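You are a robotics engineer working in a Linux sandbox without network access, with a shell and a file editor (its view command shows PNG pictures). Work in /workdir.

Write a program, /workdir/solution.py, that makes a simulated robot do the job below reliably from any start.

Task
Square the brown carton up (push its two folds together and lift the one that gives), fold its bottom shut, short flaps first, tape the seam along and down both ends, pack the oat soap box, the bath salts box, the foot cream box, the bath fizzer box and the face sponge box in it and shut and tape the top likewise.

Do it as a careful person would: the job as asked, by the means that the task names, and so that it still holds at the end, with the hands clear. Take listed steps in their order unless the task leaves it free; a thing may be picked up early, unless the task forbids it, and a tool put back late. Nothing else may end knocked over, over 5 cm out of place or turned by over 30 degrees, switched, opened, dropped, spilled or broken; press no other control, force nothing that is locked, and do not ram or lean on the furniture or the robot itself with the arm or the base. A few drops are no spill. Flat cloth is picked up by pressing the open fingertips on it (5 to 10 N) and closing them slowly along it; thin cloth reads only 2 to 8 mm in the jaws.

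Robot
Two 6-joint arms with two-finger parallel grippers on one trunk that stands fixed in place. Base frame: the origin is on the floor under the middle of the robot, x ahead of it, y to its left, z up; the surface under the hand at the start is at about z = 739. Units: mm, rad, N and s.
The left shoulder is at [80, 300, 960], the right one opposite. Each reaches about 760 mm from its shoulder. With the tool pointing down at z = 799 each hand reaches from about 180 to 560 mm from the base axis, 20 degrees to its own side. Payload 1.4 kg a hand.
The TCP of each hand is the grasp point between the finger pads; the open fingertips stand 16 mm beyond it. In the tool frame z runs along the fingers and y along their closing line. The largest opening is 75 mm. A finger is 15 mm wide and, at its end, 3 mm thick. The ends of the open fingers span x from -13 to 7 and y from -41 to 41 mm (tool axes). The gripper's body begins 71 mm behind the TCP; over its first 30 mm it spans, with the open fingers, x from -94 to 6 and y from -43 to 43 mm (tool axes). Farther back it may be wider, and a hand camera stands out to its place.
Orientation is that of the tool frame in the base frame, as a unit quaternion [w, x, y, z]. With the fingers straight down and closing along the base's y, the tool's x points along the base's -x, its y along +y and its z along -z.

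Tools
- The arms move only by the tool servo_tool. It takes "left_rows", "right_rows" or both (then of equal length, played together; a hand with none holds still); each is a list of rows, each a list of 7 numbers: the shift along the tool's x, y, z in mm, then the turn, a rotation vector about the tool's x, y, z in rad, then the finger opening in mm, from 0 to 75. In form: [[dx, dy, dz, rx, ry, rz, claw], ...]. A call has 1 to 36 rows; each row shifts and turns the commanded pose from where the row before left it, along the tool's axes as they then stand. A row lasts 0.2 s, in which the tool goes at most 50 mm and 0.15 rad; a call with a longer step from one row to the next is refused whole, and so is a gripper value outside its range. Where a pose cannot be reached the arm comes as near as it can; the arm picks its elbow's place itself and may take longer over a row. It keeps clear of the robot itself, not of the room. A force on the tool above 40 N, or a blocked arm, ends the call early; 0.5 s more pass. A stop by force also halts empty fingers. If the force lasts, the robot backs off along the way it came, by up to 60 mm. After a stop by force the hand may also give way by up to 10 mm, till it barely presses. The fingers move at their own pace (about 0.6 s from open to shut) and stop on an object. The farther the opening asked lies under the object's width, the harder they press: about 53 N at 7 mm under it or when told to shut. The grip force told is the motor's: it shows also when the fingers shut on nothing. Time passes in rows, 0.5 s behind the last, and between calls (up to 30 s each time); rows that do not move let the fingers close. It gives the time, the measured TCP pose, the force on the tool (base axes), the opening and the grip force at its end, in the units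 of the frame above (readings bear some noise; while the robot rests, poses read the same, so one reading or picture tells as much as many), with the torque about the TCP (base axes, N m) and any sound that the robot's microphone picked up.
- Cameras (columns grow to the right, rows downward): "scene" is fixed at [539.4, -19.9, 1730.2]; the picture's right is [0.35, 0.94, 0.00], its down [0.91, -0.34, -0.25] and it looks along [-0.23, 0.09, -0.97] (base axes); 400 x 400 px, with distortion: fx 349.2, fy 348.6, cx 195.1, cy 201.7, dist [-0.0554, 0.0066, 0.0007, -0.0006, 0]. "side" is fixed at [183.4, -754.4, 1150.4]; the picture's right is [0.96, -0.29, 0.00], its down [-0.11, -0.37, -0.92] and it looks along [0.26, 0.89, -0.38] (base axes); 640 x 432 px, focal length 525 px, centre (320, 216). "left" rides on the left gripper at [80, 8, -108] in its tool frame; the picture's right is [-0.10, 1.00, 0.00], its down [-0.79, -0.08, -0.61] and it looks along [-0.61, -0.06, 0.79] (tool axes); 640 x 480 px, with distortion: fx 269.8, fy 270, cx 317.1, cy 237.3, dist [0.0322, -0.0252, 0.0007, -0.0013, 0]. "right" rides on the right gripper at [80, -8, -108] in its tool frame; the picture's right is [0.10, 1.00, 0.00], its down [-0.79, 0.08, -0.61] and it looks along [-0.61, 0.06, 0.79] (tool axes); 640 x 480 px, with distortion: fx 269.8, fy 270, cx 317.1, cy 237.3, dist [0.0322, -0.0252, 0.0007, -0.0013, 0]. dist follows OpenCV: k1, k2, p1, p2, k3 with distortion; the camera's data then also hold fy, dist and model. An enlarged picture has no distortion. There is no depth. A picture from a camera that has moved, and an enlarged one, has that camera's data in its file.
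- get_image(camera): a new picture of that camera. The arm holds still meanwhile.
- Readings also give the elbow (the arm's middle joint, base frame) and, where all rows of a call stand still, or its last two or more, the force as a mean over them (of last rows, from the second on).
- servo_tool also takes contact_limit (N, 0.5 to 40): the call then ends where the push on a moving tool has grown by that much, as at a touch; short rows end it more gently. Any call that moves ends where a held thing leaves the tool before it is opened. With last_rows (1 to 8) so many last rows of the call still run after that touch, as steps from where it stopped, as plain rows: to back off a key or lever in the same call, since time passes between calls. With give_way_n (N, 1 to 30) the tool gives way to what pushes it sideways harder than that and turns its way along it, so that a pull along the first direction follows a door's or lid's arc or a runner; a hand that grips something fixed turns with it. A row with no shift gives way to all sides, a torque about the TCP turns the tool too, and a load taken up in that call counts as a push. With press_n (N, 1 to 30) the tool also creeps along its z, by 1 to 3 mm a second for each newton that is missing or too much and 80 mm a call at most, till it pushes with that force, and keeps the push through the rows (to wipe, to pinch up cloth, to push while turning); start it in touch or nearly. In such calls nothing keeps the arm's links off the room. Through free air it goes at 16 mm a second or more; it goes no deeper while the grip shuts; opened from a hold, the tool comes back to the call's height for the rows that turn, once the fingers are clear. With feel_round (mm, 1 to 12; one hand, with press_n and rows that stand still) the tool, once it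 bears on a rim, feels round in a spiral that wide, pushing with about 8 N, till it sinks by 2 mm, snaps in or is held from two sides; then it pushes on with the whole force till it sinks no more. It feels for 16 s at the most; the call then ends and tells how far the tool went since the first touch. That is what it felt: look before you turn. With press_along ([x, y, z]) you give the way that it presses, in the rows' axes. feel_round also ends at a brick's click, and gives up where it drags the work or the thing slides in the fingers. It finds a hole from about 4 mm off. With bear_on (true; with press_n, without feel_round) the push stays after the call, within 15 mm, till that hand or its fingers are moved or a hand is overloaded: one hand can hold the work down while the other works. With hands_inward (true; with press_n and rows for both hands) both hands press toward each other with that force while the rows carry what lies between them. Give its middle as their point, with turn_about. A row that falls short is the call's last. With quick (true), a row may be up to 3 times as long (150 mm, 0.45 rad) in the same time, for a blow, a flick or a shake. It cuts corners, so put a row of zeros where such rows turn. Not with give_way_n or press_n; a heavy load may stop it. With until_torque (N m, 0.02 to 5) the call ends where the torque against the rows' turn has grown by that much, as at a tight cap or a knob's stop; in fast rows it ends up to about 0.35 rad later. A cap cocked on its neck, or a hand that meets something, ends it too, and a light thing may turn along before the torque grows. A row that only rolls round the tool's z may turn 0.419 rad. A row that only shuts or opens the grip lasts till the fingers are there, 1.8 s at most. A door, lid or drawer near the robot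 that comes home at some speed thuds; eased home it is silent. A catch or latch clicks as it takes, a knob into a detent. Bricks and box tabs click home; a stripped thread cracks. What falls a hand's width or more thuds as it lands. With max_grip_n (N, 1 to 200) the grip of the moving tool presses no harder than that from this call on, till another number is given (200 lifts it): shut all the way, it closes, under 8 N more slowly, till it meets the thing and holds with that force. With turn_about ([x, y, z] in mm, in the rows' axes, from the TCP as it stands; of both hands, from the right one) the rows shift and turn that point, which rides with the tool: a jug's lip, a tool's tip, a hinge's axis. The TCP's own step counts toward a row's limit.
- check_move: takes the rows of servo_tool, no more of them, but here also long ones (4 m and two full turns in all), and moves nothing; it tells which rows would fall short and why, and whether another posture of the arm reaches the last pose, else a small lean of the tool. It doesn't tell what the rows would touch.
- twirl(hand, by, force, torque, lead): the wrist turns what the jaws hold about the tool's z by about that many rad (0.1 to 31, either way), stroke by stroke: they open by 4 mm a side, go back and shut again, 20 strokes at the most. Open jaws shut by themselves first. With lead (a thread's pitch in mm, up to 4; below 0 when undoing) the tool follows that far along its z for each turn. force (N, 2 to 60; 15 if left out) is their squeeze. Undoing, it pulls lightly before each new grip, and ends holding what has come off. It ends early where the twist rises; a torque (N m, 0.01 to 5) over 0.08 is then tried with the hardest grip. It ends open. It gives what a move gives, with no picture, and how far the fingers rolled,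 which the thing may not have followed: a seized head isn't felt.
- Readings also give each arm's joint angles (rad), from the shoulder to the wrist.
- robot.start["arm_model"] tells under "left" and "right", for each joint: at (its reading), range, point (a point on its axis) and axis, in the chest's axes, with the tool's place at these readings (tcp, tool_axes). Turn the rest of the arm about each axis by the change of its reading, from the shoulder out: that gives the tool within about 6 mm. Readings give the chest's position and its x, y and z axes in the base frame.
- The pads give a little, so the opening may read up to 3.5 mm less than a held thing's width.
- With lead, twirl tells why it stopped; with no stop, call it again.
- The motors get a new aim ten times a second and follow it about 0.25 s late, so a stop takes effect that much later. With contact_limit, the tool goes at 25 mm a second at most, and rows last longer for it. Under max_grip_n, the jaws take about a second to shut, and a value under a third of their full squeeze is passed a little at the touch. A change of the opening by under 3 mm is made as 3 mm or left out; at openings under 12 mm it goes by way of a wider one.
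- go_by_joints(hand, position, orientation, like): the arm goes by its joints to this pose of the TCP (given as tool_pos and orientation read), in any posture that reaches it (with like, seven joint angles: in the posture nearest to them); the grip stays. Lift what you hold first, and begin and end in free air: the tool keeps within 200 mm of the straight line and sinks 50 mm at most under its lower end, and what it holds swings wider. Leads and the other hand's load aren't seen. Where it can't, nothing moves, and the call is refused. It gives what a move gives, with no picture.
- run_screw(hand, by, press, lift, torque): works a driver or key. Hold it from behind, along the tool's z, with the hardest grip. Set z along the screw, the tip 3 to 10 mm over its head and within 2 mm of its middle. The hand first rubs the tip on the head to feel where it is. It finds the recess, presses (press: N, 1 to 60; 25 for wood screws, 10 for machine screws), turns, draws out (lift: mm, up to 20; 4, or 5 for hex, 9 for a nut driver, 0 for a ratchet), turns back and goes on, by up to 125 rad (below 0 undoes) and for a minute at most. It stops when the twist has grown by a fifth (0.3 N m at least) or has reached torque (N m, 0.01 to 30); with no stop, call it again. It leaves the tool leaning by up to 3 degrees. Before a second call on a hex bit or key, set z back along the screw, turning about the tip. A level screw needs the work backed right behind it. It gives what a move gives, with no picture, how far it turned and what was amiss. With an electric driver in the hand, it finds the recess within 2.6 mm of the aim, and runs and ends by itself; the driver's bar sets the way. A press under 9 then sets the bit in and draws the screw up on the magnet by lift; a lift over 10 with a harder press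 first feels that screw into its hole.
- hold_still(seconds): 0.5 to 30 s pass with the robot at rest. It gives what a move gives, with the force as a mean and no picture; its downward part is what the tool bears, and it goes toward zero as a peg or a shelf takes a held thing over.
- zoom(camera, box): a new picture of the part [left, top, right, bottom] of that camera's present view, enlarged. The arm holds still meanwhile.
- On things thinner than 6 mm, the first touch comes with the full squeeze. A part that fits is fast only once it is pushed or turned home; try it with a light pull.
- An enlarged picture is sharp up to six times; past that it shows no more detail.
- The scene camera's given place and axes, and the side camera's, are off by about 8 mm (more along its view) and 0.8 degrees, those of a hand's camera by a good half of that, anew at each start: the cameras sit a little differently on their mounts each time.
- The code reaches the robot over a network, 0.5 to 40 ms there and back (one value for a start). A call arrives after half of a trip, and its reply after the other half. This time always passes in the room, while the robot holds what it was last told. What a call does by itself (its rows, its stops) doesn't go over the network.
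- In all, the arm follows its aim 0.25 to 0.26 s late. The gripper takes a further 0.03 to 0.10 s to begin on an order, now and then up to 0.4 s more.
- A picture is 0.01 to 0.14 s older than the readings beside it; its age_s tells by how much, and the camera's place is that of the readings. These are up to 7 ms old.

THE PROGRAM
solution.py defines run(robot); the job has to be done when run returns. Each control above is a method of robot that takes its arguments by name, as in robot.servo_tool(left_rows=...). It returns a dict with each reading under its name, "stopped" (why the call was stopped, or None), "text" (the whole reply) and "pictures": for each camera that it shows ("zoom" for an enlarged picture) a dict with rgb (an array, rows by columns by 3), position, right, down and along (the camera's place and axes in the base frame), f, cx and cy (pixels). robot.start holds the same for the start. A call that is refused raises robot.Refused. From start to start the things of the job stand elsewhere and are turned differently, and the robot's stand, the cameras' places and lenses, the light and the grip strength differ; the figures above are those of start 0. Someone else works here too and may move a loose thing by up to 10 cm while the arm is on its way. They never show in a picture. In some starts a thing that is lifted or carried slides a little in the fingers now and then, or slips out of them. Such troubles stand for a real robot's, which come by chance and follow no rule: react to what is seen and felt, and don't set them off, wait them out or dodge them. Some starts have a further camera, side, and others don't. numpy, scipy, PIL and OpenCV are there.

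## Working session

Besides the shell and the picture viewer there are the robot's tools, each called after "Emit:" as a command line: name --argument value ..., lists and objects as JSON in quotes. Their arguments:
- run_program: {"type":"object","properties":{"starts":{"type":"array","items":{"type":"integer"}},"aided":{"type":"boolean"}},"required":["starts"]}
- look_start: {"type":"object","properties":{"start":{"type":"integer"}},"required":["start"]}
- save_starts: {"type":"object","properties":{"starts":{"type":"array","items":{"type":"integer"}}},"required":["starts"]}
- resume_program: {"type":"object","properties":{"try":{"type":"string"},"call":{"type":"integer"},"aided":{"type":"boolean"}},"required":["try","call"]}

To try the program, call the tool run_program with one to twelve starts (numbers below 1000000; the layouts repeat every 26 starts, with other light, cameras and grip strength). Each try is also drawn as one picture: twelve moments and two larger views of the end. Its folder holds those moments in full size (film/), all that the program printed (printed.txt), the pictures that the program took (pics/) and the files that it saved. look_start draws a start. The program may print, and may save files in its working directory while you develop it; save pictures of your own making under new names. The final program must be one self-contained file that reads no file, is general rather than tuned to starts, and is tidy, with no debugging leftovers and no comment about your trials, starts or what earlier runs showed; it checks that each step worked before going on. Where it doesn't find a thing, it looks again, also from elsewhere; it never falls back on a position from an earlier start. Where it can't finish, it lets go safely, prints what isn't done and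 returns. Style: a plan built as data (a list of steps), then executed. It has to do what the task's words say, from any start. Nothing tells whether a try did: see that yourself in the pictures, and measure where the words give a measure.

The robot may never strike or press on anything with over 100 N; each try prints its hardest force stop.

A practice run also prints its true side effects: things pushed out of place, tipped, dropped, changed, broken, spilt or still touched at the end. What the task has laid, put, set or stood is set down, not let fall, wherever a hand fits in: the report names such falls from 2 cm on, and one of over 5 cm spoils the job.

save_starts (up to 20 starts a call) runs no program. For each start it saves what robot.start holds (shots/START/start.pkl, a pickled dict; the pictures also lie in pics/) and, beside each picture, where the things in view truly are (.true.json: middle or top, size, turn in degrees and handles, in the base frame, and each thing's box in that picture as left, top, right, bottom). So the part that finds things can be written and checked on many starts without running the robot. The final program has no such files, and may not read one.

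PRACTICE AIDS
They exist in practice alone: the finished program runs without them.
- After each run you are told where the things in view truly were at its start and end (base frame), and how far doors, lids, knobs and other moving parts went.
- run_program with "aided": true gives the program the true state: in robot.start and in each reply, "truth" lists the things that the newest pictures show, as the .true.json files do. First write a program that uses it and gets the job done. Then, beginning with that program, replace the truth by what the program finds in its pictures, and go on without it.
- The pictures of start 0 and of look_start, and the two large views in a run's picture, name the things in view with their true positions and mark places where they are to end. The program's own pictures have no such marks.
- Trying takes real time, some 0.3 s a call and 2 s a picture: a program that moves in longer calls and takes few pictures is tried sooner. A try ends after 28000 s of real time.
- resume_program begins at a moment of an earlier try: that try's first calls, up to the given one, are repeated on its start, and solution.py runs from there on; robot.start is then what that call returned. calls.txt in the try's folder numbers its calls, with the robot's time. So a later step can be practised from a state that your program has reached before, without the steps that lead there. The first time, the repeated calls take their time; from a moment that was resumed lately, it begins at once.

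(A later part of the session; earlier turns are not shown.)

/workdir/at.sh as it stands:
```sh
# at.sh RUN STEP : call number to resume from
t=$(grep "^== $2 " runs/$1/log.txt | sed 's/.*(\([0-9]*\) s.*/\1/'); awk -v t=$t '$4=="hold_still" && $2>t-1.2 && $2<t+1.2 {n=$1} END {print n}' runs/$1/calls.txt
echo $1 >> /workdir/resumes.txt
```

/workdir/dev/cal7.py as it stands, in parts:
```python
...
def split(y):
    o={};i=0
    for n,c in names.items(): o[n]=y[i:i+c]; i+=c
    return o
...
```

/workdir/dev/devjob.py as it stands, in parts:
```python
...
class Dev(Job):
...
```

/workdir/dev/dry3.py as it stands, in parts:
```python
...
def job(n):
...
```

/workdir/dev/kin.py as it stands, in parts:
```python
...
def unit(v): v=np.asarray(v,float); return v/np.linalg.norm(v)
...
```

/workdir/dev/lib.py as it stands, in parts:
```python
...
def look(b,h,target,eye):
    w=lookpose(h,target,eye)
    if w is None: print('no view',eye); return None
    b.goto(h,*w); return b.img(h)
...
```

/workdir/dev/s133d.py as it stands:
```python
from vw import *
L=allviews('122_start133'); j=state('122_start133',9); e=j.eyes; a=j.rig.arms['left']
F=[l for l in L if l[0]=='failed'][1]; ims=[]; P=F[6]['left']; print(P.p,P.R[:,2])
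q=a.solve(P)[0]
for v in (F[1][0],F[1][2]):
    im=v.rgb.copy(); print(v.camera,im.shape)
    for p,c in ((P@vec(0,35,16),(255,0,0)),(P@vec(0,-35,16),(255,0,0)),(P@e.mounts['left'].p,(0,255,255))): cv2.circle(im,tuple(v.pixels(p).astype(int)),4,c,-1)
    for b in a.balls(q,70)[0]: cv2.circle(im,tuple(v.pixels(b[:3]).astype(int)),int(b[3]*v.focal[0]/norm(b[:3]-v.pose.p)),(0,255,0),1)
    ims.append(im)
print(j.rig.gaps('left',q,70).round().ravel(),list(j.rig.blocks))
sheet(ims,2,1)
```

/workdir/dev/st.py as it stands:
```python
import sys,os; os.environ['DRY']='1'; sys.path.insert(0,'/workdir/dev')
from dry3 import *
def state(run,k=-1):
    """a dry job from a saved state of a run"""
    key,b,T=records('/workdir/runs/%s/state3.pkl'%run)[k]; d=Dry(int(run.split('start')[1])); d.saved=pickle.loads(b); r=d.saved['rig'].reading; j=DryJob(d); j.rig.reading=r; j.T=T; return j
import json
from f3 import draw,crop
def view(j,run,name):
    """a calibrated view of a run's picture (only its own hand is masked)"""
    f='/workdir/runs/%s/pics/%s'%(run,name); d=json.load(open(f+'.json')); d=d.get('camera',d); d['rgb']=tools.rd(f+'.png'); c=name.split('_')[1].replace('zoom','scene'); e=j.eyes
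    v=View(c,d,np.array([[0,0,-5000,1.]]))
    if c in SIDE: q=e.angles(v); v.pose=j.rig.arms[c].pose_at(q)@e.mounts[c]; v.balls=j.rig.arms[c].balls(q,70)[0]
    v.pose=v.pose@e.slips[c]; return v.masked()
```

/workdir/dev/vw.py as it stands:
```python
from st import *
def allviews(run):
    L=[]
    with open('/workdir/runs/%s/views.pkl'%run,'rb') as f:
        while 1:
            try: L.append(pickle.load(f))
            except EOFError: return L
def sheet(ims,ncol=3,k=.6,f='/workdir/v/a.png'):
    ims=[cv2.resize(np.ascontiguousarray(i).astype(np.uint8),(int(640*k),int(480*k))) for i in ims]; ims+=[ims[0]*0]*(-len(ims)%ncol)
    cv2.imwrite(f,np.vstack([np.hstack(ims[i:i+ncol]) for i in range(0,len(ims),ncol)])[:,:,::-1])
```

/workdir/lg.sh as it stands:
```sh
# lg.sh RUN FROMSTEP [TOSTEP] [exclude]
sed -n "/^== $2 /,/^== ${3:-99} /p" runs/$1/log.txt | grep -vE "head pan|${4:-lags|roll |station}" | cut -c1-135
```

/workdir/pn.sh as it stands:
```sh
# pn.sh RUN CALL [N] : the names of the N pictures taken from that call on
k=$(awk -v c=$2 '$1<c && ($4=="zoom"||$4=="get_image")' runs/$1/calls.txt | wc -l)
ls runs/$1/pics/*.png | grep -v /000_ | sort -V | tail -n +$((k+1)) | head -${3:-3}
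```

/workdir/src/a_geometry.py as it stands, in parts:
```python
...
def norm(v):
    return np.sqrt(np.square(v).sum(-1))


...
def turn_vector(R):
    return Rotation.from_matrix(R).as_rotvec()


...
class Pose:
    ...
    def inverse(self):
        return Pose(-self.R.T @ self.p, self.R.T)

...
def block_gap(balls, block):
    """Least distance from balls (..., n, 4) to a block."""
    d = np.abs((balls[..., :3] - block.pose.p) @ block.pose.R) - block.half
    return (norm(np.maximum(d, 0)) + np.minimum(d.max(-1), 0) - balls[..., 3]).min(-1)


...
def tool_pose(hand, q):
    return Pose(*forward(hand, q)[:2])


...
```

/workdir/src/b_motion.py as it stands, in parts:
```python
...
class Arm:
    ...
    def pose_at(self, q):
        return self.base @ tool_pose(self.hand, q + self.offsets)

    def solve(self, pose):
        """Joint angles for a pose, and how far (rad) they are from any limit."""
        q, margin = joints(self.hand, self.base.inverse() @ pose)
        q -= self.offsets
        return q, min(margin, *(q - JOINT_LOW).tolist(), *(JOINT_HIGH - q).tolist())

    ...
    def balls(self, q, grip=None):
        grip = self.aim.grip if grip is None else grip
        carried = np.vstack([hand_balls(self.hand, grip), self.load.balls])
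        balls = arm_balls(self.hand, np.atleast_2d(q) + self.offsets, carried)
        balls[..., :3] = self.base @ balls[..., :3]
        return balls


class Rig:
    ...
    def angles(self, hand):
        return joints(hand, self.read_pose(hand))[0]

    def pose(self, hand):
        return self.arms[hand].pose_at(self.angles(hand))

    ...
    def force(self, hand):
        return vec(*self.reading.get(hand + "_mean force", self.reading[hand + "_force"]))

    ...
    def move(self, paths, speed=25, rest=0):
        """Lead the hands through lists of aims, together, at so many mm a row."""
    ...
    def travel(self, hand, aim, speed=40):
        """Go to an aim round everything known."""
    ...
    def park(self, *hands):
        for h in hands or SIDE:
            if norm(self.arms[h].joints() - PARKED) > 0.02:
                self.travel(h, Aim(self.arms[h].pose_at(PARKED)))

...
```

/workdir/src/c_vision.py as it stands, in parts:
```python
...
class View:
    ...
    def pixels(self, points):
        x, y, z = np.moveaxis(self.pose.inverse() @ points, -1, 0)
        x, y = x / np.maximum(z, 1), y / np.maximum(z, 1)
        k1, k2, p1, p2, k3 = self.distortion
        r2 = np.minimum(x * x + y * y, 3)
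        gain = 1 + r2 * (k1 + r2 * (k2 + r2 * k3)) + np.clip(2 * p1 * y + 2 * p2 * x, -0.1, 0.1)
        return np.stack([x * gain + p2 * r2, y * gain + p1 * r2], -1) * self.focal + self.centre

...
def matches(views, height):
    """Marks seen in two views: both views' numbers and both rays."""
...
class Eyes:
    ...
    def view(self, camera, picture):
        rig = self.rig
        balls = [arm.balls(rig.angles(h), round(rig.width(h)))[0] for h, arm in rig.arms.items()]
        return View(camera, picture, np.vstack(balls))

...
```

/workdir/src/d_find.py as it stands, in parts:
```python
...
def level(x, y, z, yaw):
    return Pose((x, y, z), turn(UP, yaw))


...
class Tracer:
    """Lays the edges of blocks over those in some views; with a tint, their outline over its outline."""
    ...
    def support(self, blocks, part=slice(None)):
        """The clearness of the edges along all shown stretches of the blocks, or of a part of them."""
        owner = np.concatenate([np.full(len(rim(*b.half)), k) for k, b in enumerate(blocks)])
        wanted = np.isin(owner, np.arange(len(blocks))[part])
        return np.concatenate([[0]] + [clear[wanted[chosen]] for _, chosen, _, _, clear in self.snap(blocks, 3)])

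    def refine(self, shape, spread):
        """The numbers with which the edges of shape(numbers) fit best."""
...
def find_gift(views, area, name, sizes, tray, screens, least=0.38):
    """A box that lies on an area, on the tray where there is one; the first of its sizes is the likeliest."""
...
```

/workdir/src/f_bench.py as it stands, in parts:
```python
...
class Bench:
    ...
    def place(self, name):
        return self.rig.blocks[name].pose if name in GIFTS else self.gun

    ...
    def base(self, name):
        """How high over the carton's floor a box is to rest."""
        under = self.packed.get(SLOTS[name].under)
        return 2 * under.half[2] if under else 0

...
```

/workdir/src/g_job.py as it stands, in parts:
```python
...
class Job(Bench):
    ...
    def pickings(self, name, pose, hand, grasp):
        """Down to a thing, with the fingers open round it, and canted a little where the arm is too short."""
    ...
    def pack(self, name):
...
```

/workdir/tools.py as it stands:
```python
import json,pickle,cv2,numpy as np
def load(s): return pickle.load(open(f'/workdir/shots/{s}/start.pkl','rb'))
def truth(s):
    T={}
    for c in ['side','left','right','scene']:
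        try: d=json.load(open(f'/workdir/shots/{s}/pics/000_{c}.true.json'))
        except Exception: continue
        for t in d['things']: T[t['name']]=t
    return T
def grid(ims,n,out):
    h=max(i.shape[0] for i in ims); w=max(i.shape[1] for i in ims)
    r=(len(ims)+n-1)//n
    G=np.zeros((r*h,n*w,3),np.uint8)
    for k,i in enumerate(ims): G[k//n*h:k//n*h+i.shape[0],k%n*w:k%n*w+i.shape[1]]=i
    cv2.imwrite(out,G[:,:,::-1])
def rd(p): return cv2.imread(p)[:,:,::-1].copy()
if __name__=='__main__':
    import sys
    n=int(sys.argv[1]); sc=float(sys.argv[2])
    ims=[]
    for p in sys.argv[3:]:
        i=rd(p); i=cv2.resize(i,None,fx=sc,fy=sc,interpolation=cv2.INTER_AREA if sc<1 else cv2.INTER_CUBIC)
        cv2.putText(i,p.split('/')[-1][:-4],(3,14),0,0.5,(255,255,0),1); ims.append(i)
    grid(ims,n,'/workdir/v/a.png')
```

View /workdir/v/a.png

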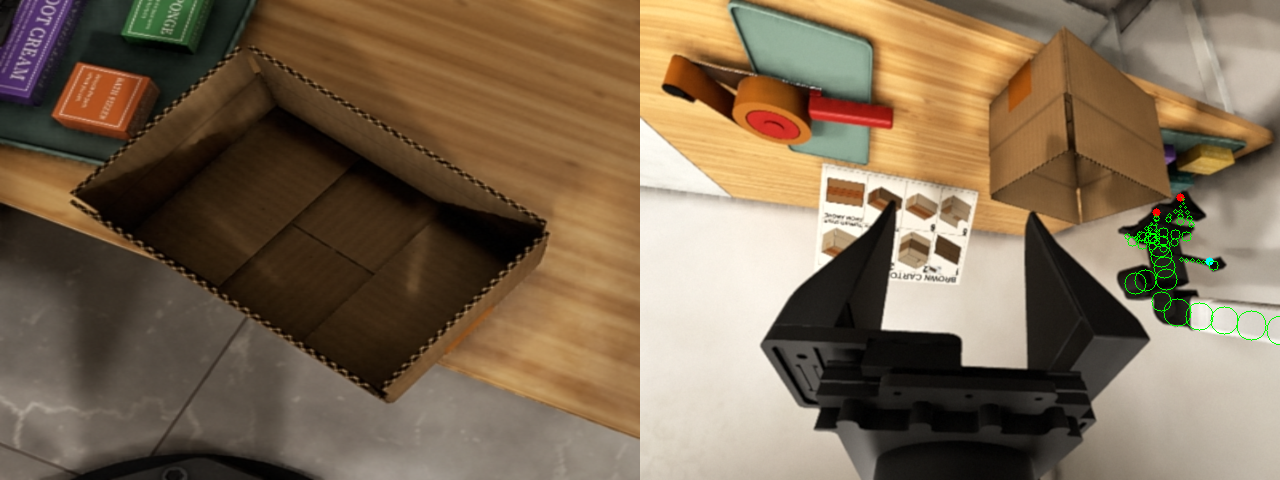

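```bash
cd /workdir/dev && cat >> s133d.py <<'E'
v=F[1][2]; k=4; x0,y0=460,170; ims=[]
for off in (a.offsets.copy(),a.offsets*0):
    im=cv2.resize(v.rgb[y0:y0+170,x0:x0+160],None,fx=k,fy=k,interpolation=cv2.INTER_CUBIC); im=(255*(im/255)**.5).astype(np.uint8)
    a.offsets=off
    for b in a.balls(q,70)[0]: cv2.circle(im,tuple(((v.pixels(b[:3])-(x0,y0))*k).astype(int)),int(k*b[3]*v.focal[0]/norm(b[:3]-v.pose.p)),(0,255,0),1)
    ims.append(im)
cv2.imwrite('/workdir/v/a.png',np.hstack(ims)[:,:,::-1])
E
python3 s133d.py >/dev/null
```

```text
(no output)
```

View /workdir/v/a.png

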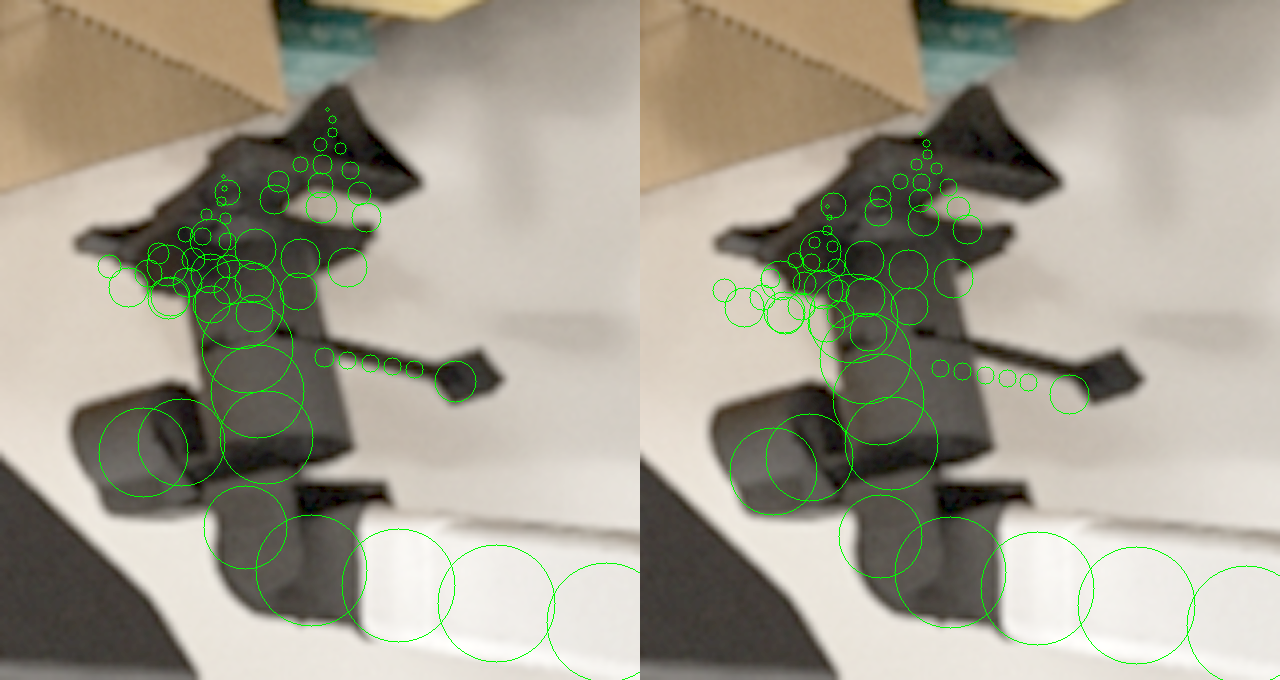

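```bash
cd /workdir/dev && cat > s133e.py <<'E'
from vw import *
from scipy.optimize import least_squares
L=allviews('122_start133'); S=[l for l in L if 'salts' in str(l[0])]
j=state('122_start133',9); l=S[1]; v=l[1][0]; T=l[2]; e=j.eyes
B={n:Block(level(*T[n]['centre'],T[n]['yaw'])+vec(4,1,1),vec(*T[n]['size'])/2) for n in GIFTS if n in T}
q=e.angles(v); a=j.rig.arms['left']; c=vec(590,210,770)
def M(x): return Pose(c+x[:3]+(21,15,0),Rotation.from_rotvec(np.radians(x[3:])).as_matrix())@Pose(-c)
tops=lambda x:[Block(M(x)@b.pose+b.half*UP,b.half*(1,1,0)) for b in B.values()]
t=Tracer([v]); x=t.refine(tops,(10,10,10,5,5,5)); print(x.round(1),t.support(tops(x)).mean())
true=M(x).inverse()@v.pose; print('cam true-model',(true.p-v.pose.p).round(1),np.degrees(turn_vector(true.R@v.pose.R.T)).round(1))
tool=true@e.slips['left'].inverse()@e.mounts['left'].inverse(); print('dq',np.degrees(a.solve(tool)[0]-q).round(1), 'tcp',(tool.p-a.pose_at(q).p).round(1))
for ks in [(k,) for k in range(6)]+list(itertools.combinations(range(6),2)):
    def f(d):
        qq=q.copy(); qq[list(ks)]+=d; P=a.pose_at(qq)@e.mounts['left']@e.slips['left']; pts=np.array([b.pose.p for b in B.values()]); A,Bb=P.inverse()@pts,true.inverse()@pts
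        return (270*(A[:,:2]/A[:,2:]-Bb[:,:2]/Bb[:,2:])).ravel()
    r=least_squares(f,np.zeros(len(ks)))
    if r.cost<400: print(ks,np.degrees(r.x).round(1),round(r.cost))
E
python3 s133e.py; cd ..; python3 tools.py 2 1 runs/122_start133/film/10_1317s.png runs/122_start133/film/11_1422s.png
```

```text
[-0.7  0.7  2.   0.9 -1.9  1.7] 0.7873616183323815
cam true-model [-10.8 -12.9  -4.1] [-0.9  1.9 -1.7]
dq [ 1.6 -4.5  8.9 -2.8 -1.3  0.1] tcp [-17.1 -15.3  -3.3]
(0, 2) [2.8 3. ] 122
(0, 3) [2.2 3.2] 5
(1, 2) [-6.9  7.7] 330
(1, 3) [-3.  5.] 329
(2, 3) [-5.8  8.6] 330
(2, 4) [ 3.2 -6.5] 57
(3, 4) [ 3.2 -4.5] 35
```

View /workdir/v/a.png

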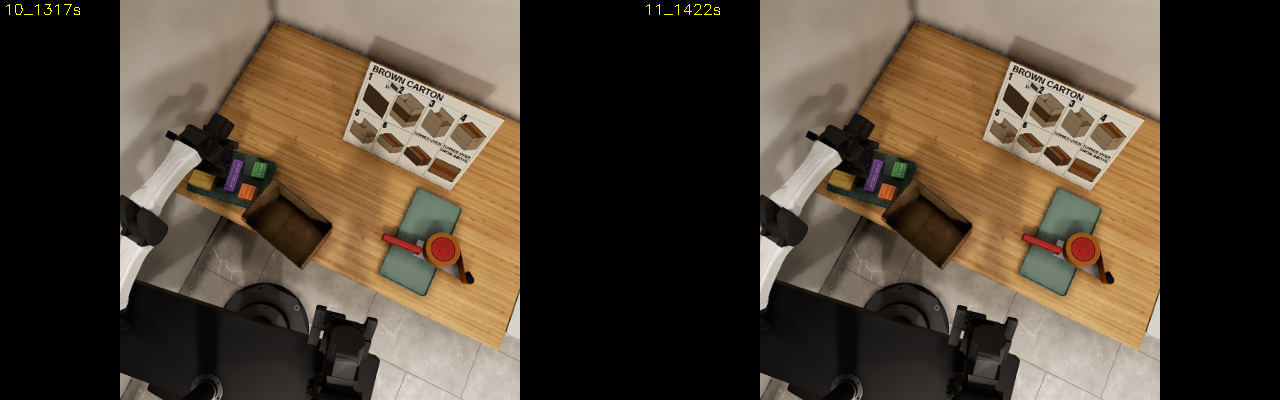

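```bash
cd /workdir && sed -n '/^def logged/,$p' dev/devjob.py | cut -c1-240; sed -n '/^class Dev/,/def note/p' dev/devjob.py | cut -c1-240; sh at.sh 122_start133 1
```

```text
def logged(robot,*a):
    with open('log.txt','w') as f, contextlib.redirect_stdout(f):
        try: Dev(robot).do(*a)
        except Stop: print('STOPPED')
        except Exception: print('CRASH',traceback.format_exc()[-500:].replace('\n','|'))
    L=open('log.txt').read().splitlines(); k=''
    for l in L:
        if l.startswith('=='): k=l.split()[1]
        elif l and l[0] not in ' #': print('[%s]'%k,l if 'CRASH' in l else l.split(': ',1)[-1][:70])
    print('last step',k)
class Dev(Job):
    def __init__(s,robot):
        spy=Spy(robot); old=spy.saved()
        if old: s.__dict__.update(old); s.rig.robot=spy; s.rig.reading=spy.start; s.rig.sounds=[]; s.__dict__.setdefault('packed',{}); s.__dict__.setdefault('guesses',[s.carton]); s.rig.blocks.pop('gun',0) and s.mark('tape gun',s.gun)
        else:
            Job.__init__(s,spy); s.rig.cams={c:dict(p,rgb=np.zeros(np.shape(p['rgb'])[:2]+(1,),np.uint8)) for c,p in spy.start['pictures'].items() if c=='side'}
        def keep():
            s.rig.reading={k:v for k,v in s.rig.reading.items() if k!='pictures'}; return s.__dict__
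        spy.keep=keep; s.t0=time.time()
        if DRY: robot.rig=s.rig; robot.job=s
    def note(s,what,ease=None,option=None,views=None,**k):
56
```

```bash
cd /workdir && cat > solution.py <<'E'
import sys; sys.path.insert(0,'/workdir/dev')
from devjob import *
def run(robot):
    j=Dev(robot); rig=j.rig; a=rig.arms['left']; P=a.pose_at(vec(0.21,1.17,0.61,1.11,1.76,-1.37)); rig.park('right')
    rig.travel('left',Aim(P+vec(-30,-40,10),70))
    for d in [(-30,-40,10),(0,-40,0),(0,-20,0),(0,-10,0),(0,0,0),(-30,0,0),(-60,0,0)]:
        rig.move({'left':Aim(P+vec(*d),70)},8,rest=3); v=j.eyes.look('left'); n='bath salts box'; c=vec(*rig.robot.T[n]['centre'])
        g=find_gift([v],Block(Pose((*c[:2],j.height)),vec(60,60,0)),n,[GIFTS[n]],rig.blocks['gift tray'],[])
        print(d,g and (g.pose.p-c).round(),rig.force('left').round(),np.round(rig.reading['left_joint angles'],2).tolist(),rig.angles('left').round(2).tolist(),rig.lag('left',a.aim).round())
E
```

```text
(no output)
```

Emit:
resume_program --try "122_start133" --call 56 --aided true

```text
start 133: the program ran to its end; ended at 143 s after 15 calls; force stops 0; side effects: none; picture: runs/127_start133/film.png
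truly, at the start (base frame, mm): oat soap box middle [534.0, 258.0, 755.0], turned -94.0 degrees; brown carton inside top [526.0, -128.0, 810.0], turned -79.0 degrees; bath salts box middle [624.0, 254.0, 758.0], turned -89.0 degrees; foot cream box middle [576.0, 158.0, 755.0], turned -180.0 degrees; bath fizzer box middle [528.0, 80.0, 759.0], turned 174.0 degrees; face sponge box middle [618.0, 79.0, 754.0], turned -177.0 degrees; brown carton left bottom flap middle [480.0, -101.0, 740.0], turned to 0.0 degrees (shut 90.0, open 0.0); brown carton front bottom flap middle [483.0, -136.0, 734.0], turned to 0.0 degrees (shut 90.0, open 0.0); gift tray middle [577.0, 172.0, 738.0], turned 178.0 degrees; brown carton left wall middle [564.0, -85.0, 740.0], turned to 2.0 degrees (shut 90.0, open 0.0); brown carton back bottom flap middle [511.0, -284.0, 743.0], turned to 0.0 degrees (shut 90.0, open 0.0); brown carton right bottom flap middle [521.0, -318.0, 736.0], turned to -0.0 degrees (shut 90.0, open 0.0)
truly, at the end (base frame, mm): oat soap box middle [534.0, 258.0, 755.0], turned -94.0 degrees; brown carton inside top [526.0, -128.0, 810.0], turned -79.0 degrees; bath salts box middle [624.0, 254.0, 758.0], turned -89.0 degrees; foot cream box middle [576.0, 158.0, 755.0], turned -180.0 degrees; bath fizzer box middle [528.0, 80.0, 759.0], turned 174.0 degrees; face sponge box middle [618.0, 79.0, 754.0], turned -177.0 degrees; gift tray middle [577.0, 172.0, 738.0], turned 178.0 degrees; brown carton left top flap middle [647.0, -70.0, 740.0], turned to 0.0 degrees (shut 90.0, open 0.0); brown carton left wall middle [564.0, -85.0, 740.0], turned to 2.0 degrees (shut 90.0, open 0.0); brown carton left bottom flap middle [480.0, -101.0, 740.0], turned to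 0.0 degrees (shut 90.0, open 0.0); brown carton front top flap middle [657.0, -103.0, 734.0], turned to 0.0 degrees (shut 90.0, open 0.0); brown carton back bottom flap middle [511.0, -284.0, 743.0], turned to 0.0 degrees (shut 90.0, open 0.0); brown carton front bottom flap middle [483.0, -136.0, 734.0], turned to 0.0 degrees (shut 90.0, open 0.0); brown carton right bottom flap middle [521.0, -318.0, 736.0], turned to -0.0 degrees (shut 90.0, open 0.0)
truly, parts that move: brown carton left bottom flap turns from 90 (shut) to 0 (open) degrees: 0 at the start, 0 to 0 on the way, 0 at the end; brown carton front bottom flap turns from 90 (shut) to 0 (open) degrees: 0 at the start, 0 to 0 on the way, 0 at the end; brown carton left wall turns from 90 (shut) to 0 (open) degrees: 2 at the start, 2 to 2 on the way, 2 at the end; brown carton back bottom flap turns from 90 (shut) to 0 (open) degrees: 0 at the start, 0 to 0 on the way, 0 at the end; brown carton right bottom flap turns from 90 (shut) to 0 (open) degrees: -0 at the start, -0 to -0 on the way, -0 at the end; brown carton left top flap turns from 90 (shut) to 0 (open) degrees: 0 at the start, 0 to 0 on the way, 0 at the end; brown carton front top flap turns from 90 (shut) to 0 (open) degrees: 0 at the start, 0 to 0 on the way, 0 at the end; brown carton back wall turns from 90 (shut) to 0 (open) degrees: 178 at the start, 178 to 178 on the way, 178 at the end
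(-30, -40, 10) [18. 14.  1.] [-1.  0. -0.] [0.3, 1.0, 0.0, 0.88, 1.01, 1.78, -1.28] [0.3, 1.01, 0.88, 1.01, 1.77, -1.28] [ 0.  0. -2.]
(0, -40, 0) [29. 23.  1.] [-3.  1. -0.] [0.28, 1.23, 0.0, 0.48, 1.18, 1.77, -1.29] [0.28, 1.23, 0.49, 1.18, 1.77, -1.29] [ 4. -3. -2.]
(0, -20, 0) [28. 24.  1.] [ 3. -1. -0.] [0.25, 1.22, 0.0, 0.52, 1.16, 1.77, -1.33] [0.25, 1.22, 0.53, 1.16, 1.77, -1.33] [ 2. -0.  3.]
(0, -10, 0) [26. 22.  1.] [ 3. -1. -0.] [0.23, 1.19, 0.0, 0.58, 1.13, 1.77, -1.35] [0.23, 1.19, 0.58, 1.12, 1.77, -1.35] [2. 0. 5.]
(0, 0, 0) [25. 20.  1.] [ 0.  0. -0.] [0.21, 1.17, 0.0, 0.63, 1.1, 1.76, -1.37] [0.21, 1.17, 0.63, 1.1, 1.76, -1.37] [ 2. -1.  4.]
(-30, 0, 0) [16. 11.  1.] [ 4. -1. -0.] [0.23, 0.96, 0.0, 1.02, 0.92, 1.76, -1.36] [0.23, 0.97, 1.01, 0.92, 1.76, -1.36] [2. 3. 4.]
(-60, 0, 0) [10.  5.  1.] [ 2. -1. -0.] [0.24, 0.83, 0.0, 1.26, 0.81, 1.76, -1.34] [0.24, 0.83, 1.26, 0.81, 1.76, -1.34] [1. 2. 3.]
```

```bash
cd /workdir; sed -n '/^SHOULDER/,/^def joints/p' src/a_geometry.py; ls runs/127_start133/pics | grep png
```

```text
SHOULDER = vec(60, 300, 960)
UPPER_ARM, FOREARM, WRIST_LINK, ELBOW_BEND = 264, 252.2, 74, 0.24
WRIST_TO_TCP = vec(44, 0, 166.3)
TIP = vec(0, 0, 16)
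FINGERTIP_BALLS, LINK_BALLS = 6, 16
JOINT_LOW = vec(-2.58, -1.535, 0.035, -1.535, 0.035, -2.059)
JOINT_HIGH = vec(3.02, 2.059, 3.054, 1.535, 3.106, 2.059)
JOINT_STIFFNESS = vec(80, 80, 80, 10, 10, 10) * 1000
ROBOT_BLOCKS = [Block(Pose((60, 0, 862)), vec(130, 425, 41)),
                Block(Pose((0, 0, 1300)), vec(45, 45, 420))]


def forward(hand, q):
    """Tool places, tool axes and link points for joint angles (..., 6)."""
    q = np.asarray(q, float)[..., None]
    s = -SIDE[hand]
    ahead = np.cos(q[..., 0, :]) * EX + s * np.sin(q[..., 0, :]) * EY
    across = np.cos(q[..., 0, :]) * EY - s * np.sin(q[..., 0, :]) * EX

    def along(angle):
        return ahead * np.cos(angle) + UP * np.sin(angle)

    a1 = np.pi / 2 - q[..., 1, :]
    a2 = a1 - q[..., 2, :] + ELBOW_BEND
    a3 = a2 - q[..., 3, :] - ELBOW_BEND
    shoulder = SHOULDER * (1, -s, 1) + 20 * ahead
    elbow = shoulder + UPPER_ARM * along(a1)
    pitch = elbow + FOREARM * along(a2)
    link, out = along(a3), along(a3 + np.pi / 2)
    wrist = pitch + WRIST_LINK * link
    yaw, roll = q[..., 4, :] - np.pi / 2, q[..., 5, :]
    z = link * np.cos(yaw) - s * across * np.sin(yaw)
    side = across * np.cos(yaw) + s * link * np.sin(yaw)
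    x = -out * np.cos(roll) + s * side * np.sin(roll)
    y = side * np.cos(roll) + s * out * np.sin(roll)
    R = np.stack([x, y, z], -1)
    return wrist + R @ WRIST_TO_TCP, R, (shoulder, elbow, pitch, wrist, along(a2 + np.pi / 2), out)


def tool_pose(hand, q):
    return Pose(*forward(hand, q)[:2])


def joints(hand, pose):
073_left.png
076_left.png
078_left.png
080_left.png
082_left.png
085_left.png
087_left.png
```

```bash
cd /workdir/dev && cat > s133f.py <<'E'
from vw import *
j=state('122_start133',1); e=j.eyes; a=j.rig.arms['left']; T=j.T
print('base',a.base.p,a.base@vec(400,300,900)-(400,300,900))
for q in SURVEY+[(0.21,1.17,0.61,1.11,1.76,-1.37),(0.24,0.83,1.26,0.81,1.76,-1.34)]: print(q,(a.pose_at(vec(*q)).p-tool_pose('left',q).p).round())
C={'oat soap box':(534,258,755,-94),'bath salts box':(624,254,758,-89),'foot cream box':(576,158,755,180),'bath fizzer box':(528,80,759,174),'face sponge box':(618,79,754,-177)}
T=tools.truth(3); B={n:Block(level(*C[n])+vec(4,1,1),vec(*T[n]['size'])/2) for n in GIFTS}
c=vec(590,210,770)
for k,s in zip(('073','076','078','080','082','085','087'),((18,14),(29,23),(28,24),(26,22),(25,20),(16,11),(10,5))):
    v=view(j,'127_start133',k+'_left'); q=e.angles(v)
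    def M(x): return Pose(c+x[:3]+(s[0]-4,s[1]-3,0),Rotation.from_rotvec(np.radians(x[3:])).as_matrix())@Pose(-c)
    tops=lambda x:[Block(M(x)@b.pose+b.half*UP,b.half*(1,1,0)) for b in B.values()]
    t=Tracer([v]); x=t.refine(tops,(20,20,20,8,8,8)); true=M(x).inverse()@v.pose
    print(k,q.round(2).tolist(),'%.2f'%t.support(tops(x)).mean(),'cam true-model',(true.p-v.pose.p).round(),np.degrees(turn_vector(true.R@v.pose.R.T)).round(1))
E
python3 s133f.py
```

```text
base [34.2 10.2 -8.4] [26.7  4.2 -3.1]
(-0.03, 0.13, 2.53, -0.35, 1.13, 1.62) [ 11.   2. -18.]
(-0.01, 0.46, 1.95, 0.53, 0.68, 1.43) [13.  3. -3.]
(1.0, 0.56, 0.96, 1.33, 1.82, 1.69) [ 12.  22. -15.]
(0.84, 0.83, 0.83, 1.18, 1.72, -0.83) [  9.  21. -11.]
(0.89, -0.08, 2.62, 0, 2.41, -1.8) [ 19.  13. -18.]
(0.24, 0.25, 1.26, 1.36, 1.21, -1.45) [-0.  6. -9.]
(0.21, 1.17, 0.61, 1.11, 1.76, -1.37) [ 2.  9. -9.]
(0.24, 0.83, 1.26, 0.81, 1.76, -1.34) [ 2.  9. -9.]
073 [0.3, 1.01, 0.87, 1.01, 1.78, -1.28] 0.77 cam true-model [-12. -11.  -1.] [-0.2  0.1 -1. ]
076 [0.28, 1.24, 0.47, 1.19, 1.77, -1.29] 0.74 cam true-model [-38. -22.  -2.] [ 0.8 -3.7 -1. ]
078 [0.25, 1.23, 0.51, 1.17, 1.77, -1.33] 0.74 cam true-model [-39. -25.  -1.] [ 1.3 -3.9 -0.9]
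080 [0.23, 1.2, 0.58, 1.13, 1.77, -1.35] 0.73 cam true-model [-25. -20.  -3.] [-0.1 -1.2 -1.4]
082 [0.21, 1.17, 0.62, 1.11, 1.76, -1.37] 0.75 cam true-model [-11. -17.  -4.] [-0.7  1.8 -1.9]
085 [0.23, 0.97, 1.01, 0.92, 1.76, -1.36] 0.72 cam true-model [-13.  -9.  -3.] [-0.4 -0.7 -0.6]
087 [0.24, 0.83, 1.26, 0.81, 1.76, -1.34] 0.76 cam true-model [-6. -3. -3.] [-0.6 -0.6 -0.1]
```

```bash
cd /workdir/dev && sed -n '/^def matches/,/^class Eyes/p' ../src/c_vision.py | head -40; cat > pnp.py <<'E'
from vw import *
from scipy.optimize import least_squares
def pnp(j,V,N):
    """true poses of new views N from table marks shared with calibrated views V"""
    i,k,ri,rk=matches(V+N,j.height); out=[]
    for m,v in enumerate(N,len(V)):
        P,Rr=[],[]
        for A,Bb,ra,rb in ((i,k,ri,rk),(k,i,rk,ri)):
            s=(Bb==m)&(A<len(V))
            for a,r,r2 in zip(A[s],ra[s],rb[s]):
                d=V[a].pose.R@r; P.append(V[a].pose.p+d*(j.height-V[a].pose.p[2])/d[2]); Rr.append(r2)
        P,Rr=np.array(P),np.array(Rr)
        def pose(x): return Pose(v.pose.p+x[:3],Rotation.from_rotvec(np.radians(x[3:])).as_matrix()@v.pose.R)
        f=lambda x:(270*(unit(pose(x).inverse()@P)-unit(Rr))).ravel(); x=np.zeros(6)
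        for sc in (30,10,4,1.5): x=least_squares(f,x,loss='cauchy',f_scale=sc).x
        out.append((x,(norm(f(x).reshape(-1,3))<2).sum(),pose(x)))
    return out
if __name__=='__main__':
    j=state('122_start133',1); V=allviews('122_start133')[0][1]
    N=[view(j,'127_start133',k+'_left') for k in ('073','076','078','080','082','085','087')]
    for v,(x,n,_) in zip(N,pnp(j,V,N)): print(j.eyes.angles(v).round(2).tolist(),n,x.round(1))
E
time python3 pnp.py
```

```text
def matches(views, height):
    """Marks seen in two views: both views' numbers and both rays."""
    found = [features(view, height) for view in views]
    pairs = []
    for i, j in itertools.combinations(range(len(views)), 2):
        (rays_i, marks_i), (rays_j, marks_j) = found[i], found[j]
        base = views[j].pose.p - views[i].pose.p
        if norm(base) < 40:
            continue
        alike = marks_i @ marks_j.T
        a = np.flatnonzero(alike.argmax(0)[alike.argmax(1)] == np.arange(len(alike)))
        b = alike[a].argmax(1)
        second = np.where(rays_j[b] @ rays_j.T < cos(1), alike[a], 0).max(1)
        skew = np.cross(rays_i[a] @ views[i].pose.R.T, rays_j[b] @ views[j].pose.R.T) @ unit(base)
        good = (1 - alike[a, b] < 0.6 * (1 - second)) & (np.abs(skew) < 0.2)
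        a, b = rays_i[a[good]], rays_j[b[good]]
        pairs.append((np.full(len(a), i), np.full(len(a), j), a, b))
    return [np.concatenate(part) for part in zip(*pairs)]


def adjust(errors, spread, scales, x=None):
    """Robust least squares for numbers that are expected to lie within their spread of zero."""
    x = np.zeros(len(spread)) if x is None else x
    steps = np.diag(spread)[spread > 0]
    for scale in scales:
        e = errors(x)
        slopes = np.array([errors(x + 0.001 * step) - e for step in steps]) / 0.001
        weighted = slopes / (1 + (e / scale) ** 2) ** 2 / scale ** 2
        x = x - np.linalg.solve(weighted @ slopes.T + np.eye(len(steps)),
                                weighted @ e + x[spread > 0] / spread[spread > 0]) @ steps
    return x


def nudge(numbers):
    return Pose(numbers[:3], cv2.Rodrigues(numbers[3:])[0])


class Eyes:
[0.3, 1.01, 0.87, 1.01, 1.78, -1.28] 16 [  4.3  20.7 -17.6  -3.8   1.5  -3.8]
[0.28, 1.24, 0.47, 1.19, 1.77, -1.29] 8 [ -1.8  18.3 -20.9  -4.5   2.4  -4.6]
[0.25, 1.23, 0.51, 1.17, 1.77, -1.33] 70 [-14.2 -15.3  -3.1  -0.8   1.8  -2.7]
[0.23, 1.2, 0.58, 1.13, 1.77, -1.35] 5 [  3.9  25.3 -32.2  -5.7   1.5  -5.8]
[0.21, 1.17, 0.62, 1.11, 1.76, -1.37] 12 [  1.1  19.5 -29.1  -5.9   0.4  -6.5]
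[0.23, 0.97, 1.01, 0.92, 1.76, -1.36] 128 [-5.6 -8.  -1.7 -0.4  1.  -1.1]
[0.24, 0.83, 1.26, 0.81, 1.76, -1.34] 58 [ 12.1  37.4 -21.   -5.1  -0.5  -6. ]
real	0m26.389s
user	0m36.974s
sys	0m2.982s
```

```bash
cd /workdir; grep -n "^GIFTS" -A3 src/*.py; cd dev; python3 - <<'E'
from st import *
for n in [*range(26),1017,1018,1031]:
    j=job(n); B=j.rig.blocks
    print(n,'|'.join('%s %d,%d r%d'%(k.split()[1][:4],*B[k].pose.p[:2],norm(B[k].pose.p[:2]-(60,300))) for k in ('oat soap box','bath salts box')),end=' ;  ' if n%2==0 else '\n')
E
cd ..; sh lg.sh 122_start149 8 12 | head -50
```

```text
src/d_find.py:5:GIFTS = {"oat soap box": vec(82, 52, 32), "bath salts box": vec(90, 50, 38), "foot cream box": vec(115, 36, 32),
src/d_find.py-6-         "bath fizzer box": vec(50, 50, 40), "face sponge box": vec(55, 45, 30)}
src/d_find.py-7-NEAR, FAR = 48, 160
src/d_find.py-8-FLUTE = 7.63
0 soap 334,368 r282|salt 418,337 r359 ;  1 soap 653,165 r608|salt 568,193 r519
2 soap 415,304 r355|salt 505,306 r445 ;  3 soap 436,275 r376|salt 526,271 r466
4 soap 530,124 r501|salt 524,213 r472 ;  5 soap 619,340 r560|salt 550,282 r490
6 soap 443,56 r454|salt 481,138 r451 ;  7 soap 435,366 r380|salt 517,404 r468
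8 soap 322,307 r262|salt 343,395 r298 ;  9 soap 556,3 r578|salt 493,68 r491
10 soap 367,489 r360|salt 319,413 r282 ;  11 soap 727,118 r691|salt 640,95 r615
12 soap 442,204 r393|salt 352,209 r305 ;  13 soap 368,291 r309|salt 325,370 r275
14 soap 352,126 r339|salt 329,212 r283 ;  15 soap 318,331 r260|salt 399,368 r346
16 soap 509,223 r456|salt 426,262 r368 ;  17 soap 420,458 r394|salt 466,378 r413
18 soap 493,370 r439|salt 539,292 r479 ;  19 soap 162,472 r200|salt 236,521 r283
20 soap 423,99 r414|salt 400,186 r358 ;  21 soap 565,183 r518|salt 481,150 r447
22 soap 435,285 r375|salt 520,313 r460 ;  23 soap 256,366 r207|salt 220,448 r218
24 soap 496,424 r453|salt 583,439 r541 ;  25 soap 657,262 r598|salt 653,171 r607
1017 soap 533,258 r474|salt 621,253 r563
1018 soap 429,144 r401|salt 426,234 r372 ;  1031 soap 464,488 r446|salt 505,406 r458
== 8 bring it within reach (910 s, #467)
== 9 pack the bath salts (911 s, #468)
  packing the bath salts box 0.26 (12 0 0 0 20) 
   saw bath salts box 236,521 az131 | err 1,0,0 a-0.6
   saw bath salts box 236,521 az131 | err 1,0,0 a-0.7
   saw bath salts box 237,521 az131 | err 2,0,0 a-1.0
  grip  ([-0. -0. -1.] 48.9 25.5) 
  load  (-0.8 -0 0.5 0) 
  load  (-0.4 -0.3 1 0.4) 
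  low  [-1.  0. -1.] 
  bath salts box  0.695 
   saw bath salts box 502,150 az98 | err -1,-2,1 a-2.1
   in: salts [  1 -37 -27] -1
== 10 slide it to the (948 s, #497)
  the gap in the carton 0.28 (0 0 20) 
  bath salts box  0.751 
   saw bath salts box 501,149 az101 | err -2,-3,1 a0.2
  spread  (-11.9 24) 
   in: salts [  1 -37 -27] -1
  low  [-0.  0. -1.] 
  bath salts box  0.719 
   saw bath salts box 506,152 az104 | err -3,-3,1 a1.3
  spread  (-18.2 24) 
   in: salts [  3 -43 -27] 1
== 11 pack the oat soap (964 s, #510)
  relay 0.25 (0.0948 448,322/29 [ 0.   0.3 -0.9]) 
   saw oat soap box 162,465 az127 | err -1,-2,0 a0.9
   saw oat soap box 162,465 az127 | err -1,-2,0 a0.6
   saw oat soap box 161,466 az127 | err -2,-1,0 a0.5
  >> left hand out of reach, approached as far as the arm can: row 2 (row 2: the arm would meet the robot's body; short by 7.0 mm and 0
  grip  ([ -2.  -2. -19.] 0 10.8) 
pack the oat soap box: the fingers have missed the oat soap box
  tips [378.4 232.  -64.3] [-371.6  299.7  162.8] [675, 612, 584, 289, 245]
#524 L e[ 1  0 19] F[0 0 0] w75 R e[0 0 0] F[0 0 0] w75 c[468 143 797] az102 w89 th89.1 kb90 lb90
   saw carton 466,141 az101 sk-2.1 f1,1,0,-1 q56 | err -2,-3,1 a-0.5 sk-0.9 f0,0,0,-99
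   saw oat soap box NOTHING 
   saw oat soap box NOTHING 
   saw oat soap box NOTHING 
   saw oat soap box NOTHING 
   saw oat soap box 142,452 az129 | err -5,-2,0 a0.0
  the gap in the carton 0.27 (0 0 20) 
  bath salts box  0.757 
   saw bath salts box 509,151 az103 | err 0,-4,1 a0.7
  spread  (-18.9 24) 
   in: salts [  3 -43 -27] 1
  low  [-0. -1. -1.] 
  bath salts box  0.763 
   saw bath salts box 514,155 az103 | err 0,-1,1 a-0.6
  spread  (-24.7 24) 
   in: salts [  2 -46 -27] 2
```

```bash
cd /workdir && grep -h "meet the robot's body" runs/1[12]*/log.txt | cut -c1-330 | head -8;  grep -l "meet the robot's body" runs/1[12]*/log.txt; sh lg.sh 122_start149 11 12 | tail -n +26 | head -12; cd dev; cat > s149.py <<'E'
from vw import *
j=state('122_start149',11); n='oat soap box'; rig=j.rig; a=rig.arms['left']
print(np.degrees(a.offsets).round(1),a.base@vec(300,300,900)-(300,300,900),j.height)
def take(name,hand,grasp):
    P=j.pickings(name,j.place(name),hand,grasp); why(rig,P,tuple(rig.blocks))
    for aim in P[hand]:
        q=a.solve(aim.pose)[0]; b=a.balls(q,aim.grip)[0]; b2=a.balls(q-a.offsets,aim.grip)[0]; b3=b2.copy(); b3[:,:3]=a.base.inverse()@b3[:,:3]
        G=lambda b:min((round(block_gap(x[None],ROBOT_BLOCKS[0])),i) for i,x in enumerate(b))
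        print(q.round(2).tolist(),aim.pose.p.round(),G(b),G(b2),G(b3),b[G(b)[1]].round(),len(b))
    raise SystemExit
j.take=take; j.pack(n)
E
python3 s149.py; cd ..; python3 tools.py 3 0.66 $(sh pn.sh 122_start149 519 6)
```

```text
  >> left hand out of reach, approached as far as the arm can: row 8 (row 8: the arm would meet the robot's body; short by 6.0 mm and 0.122 rad)
  >> left hand out of reach, approached as far as the arm can: row 2 (row 2: the arm would meet the robot's body; short by 7.0 mm and 0.0 rad)
runs/119_start125/log.txt
runs/122_start149/log.txt
   in: salts [  2 -46 -27] 2
  packing the oat soap box -0.15 None 
pack the oat soap box: the arms have no room for packing the oat soap box
  tips [ -4.2 -22.2 101.2] [-369.5  301.8  163.2] [675, 613]
#578 L e[ 0 -1 -1] F[ 2 -1  1] w0 R e[0 1 0] F[0 1 1] w75 c[470 144 797] az102 w90 th89.1 kb90 fb90
   saw carton 468,141 az101 sk-1.9 f1,1,0,-1 q55 | err -1,-3,1 a-0.4 sk-0.9 f0,0,0,-99
   saw oat soap box NOTHING 
   saw oat soap box NOTHING 
   saw oat soap box 143,457 az128 | err -4,3,0 a-0.1
  the gap in the carton 0.06 (0 0 20) 
  bath salts box  0.744 
   saw bath salts box 513,153 az102 | err -1,-3,1 a-1.9
[ 0.2  0.4  0.3 -2.6  1.1 -0.7] [-8.8 -3.5  3.5] 744.4947505749838
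  relay 0.25 (0.0948 448,322/29 [ 0.   0.3 -0.9]) cpu1
    left 0.35:j3 0.48:0 0.47:0
[-1.03, 0.32, 2.04, 1.14, 1.72, 1.15] [178. 482. 852.] (32, 1) (24, 1) (27, 1) [142. 459. 852.   2.] 69
[-1.05, 0.39, 2.13, 0.98, 1.72, 1.14] [172. 478. 814.] (29, 3) (21, 1) (23, 1) [139. 457. 822.   3.] 69
[-1.06, 0.47, 2.18, 0.85, 1.72, 1.13] [168. 475. 782.] (28, 11) (22, 7) (25, 7) [140. 460. 825.   7.] 69
```

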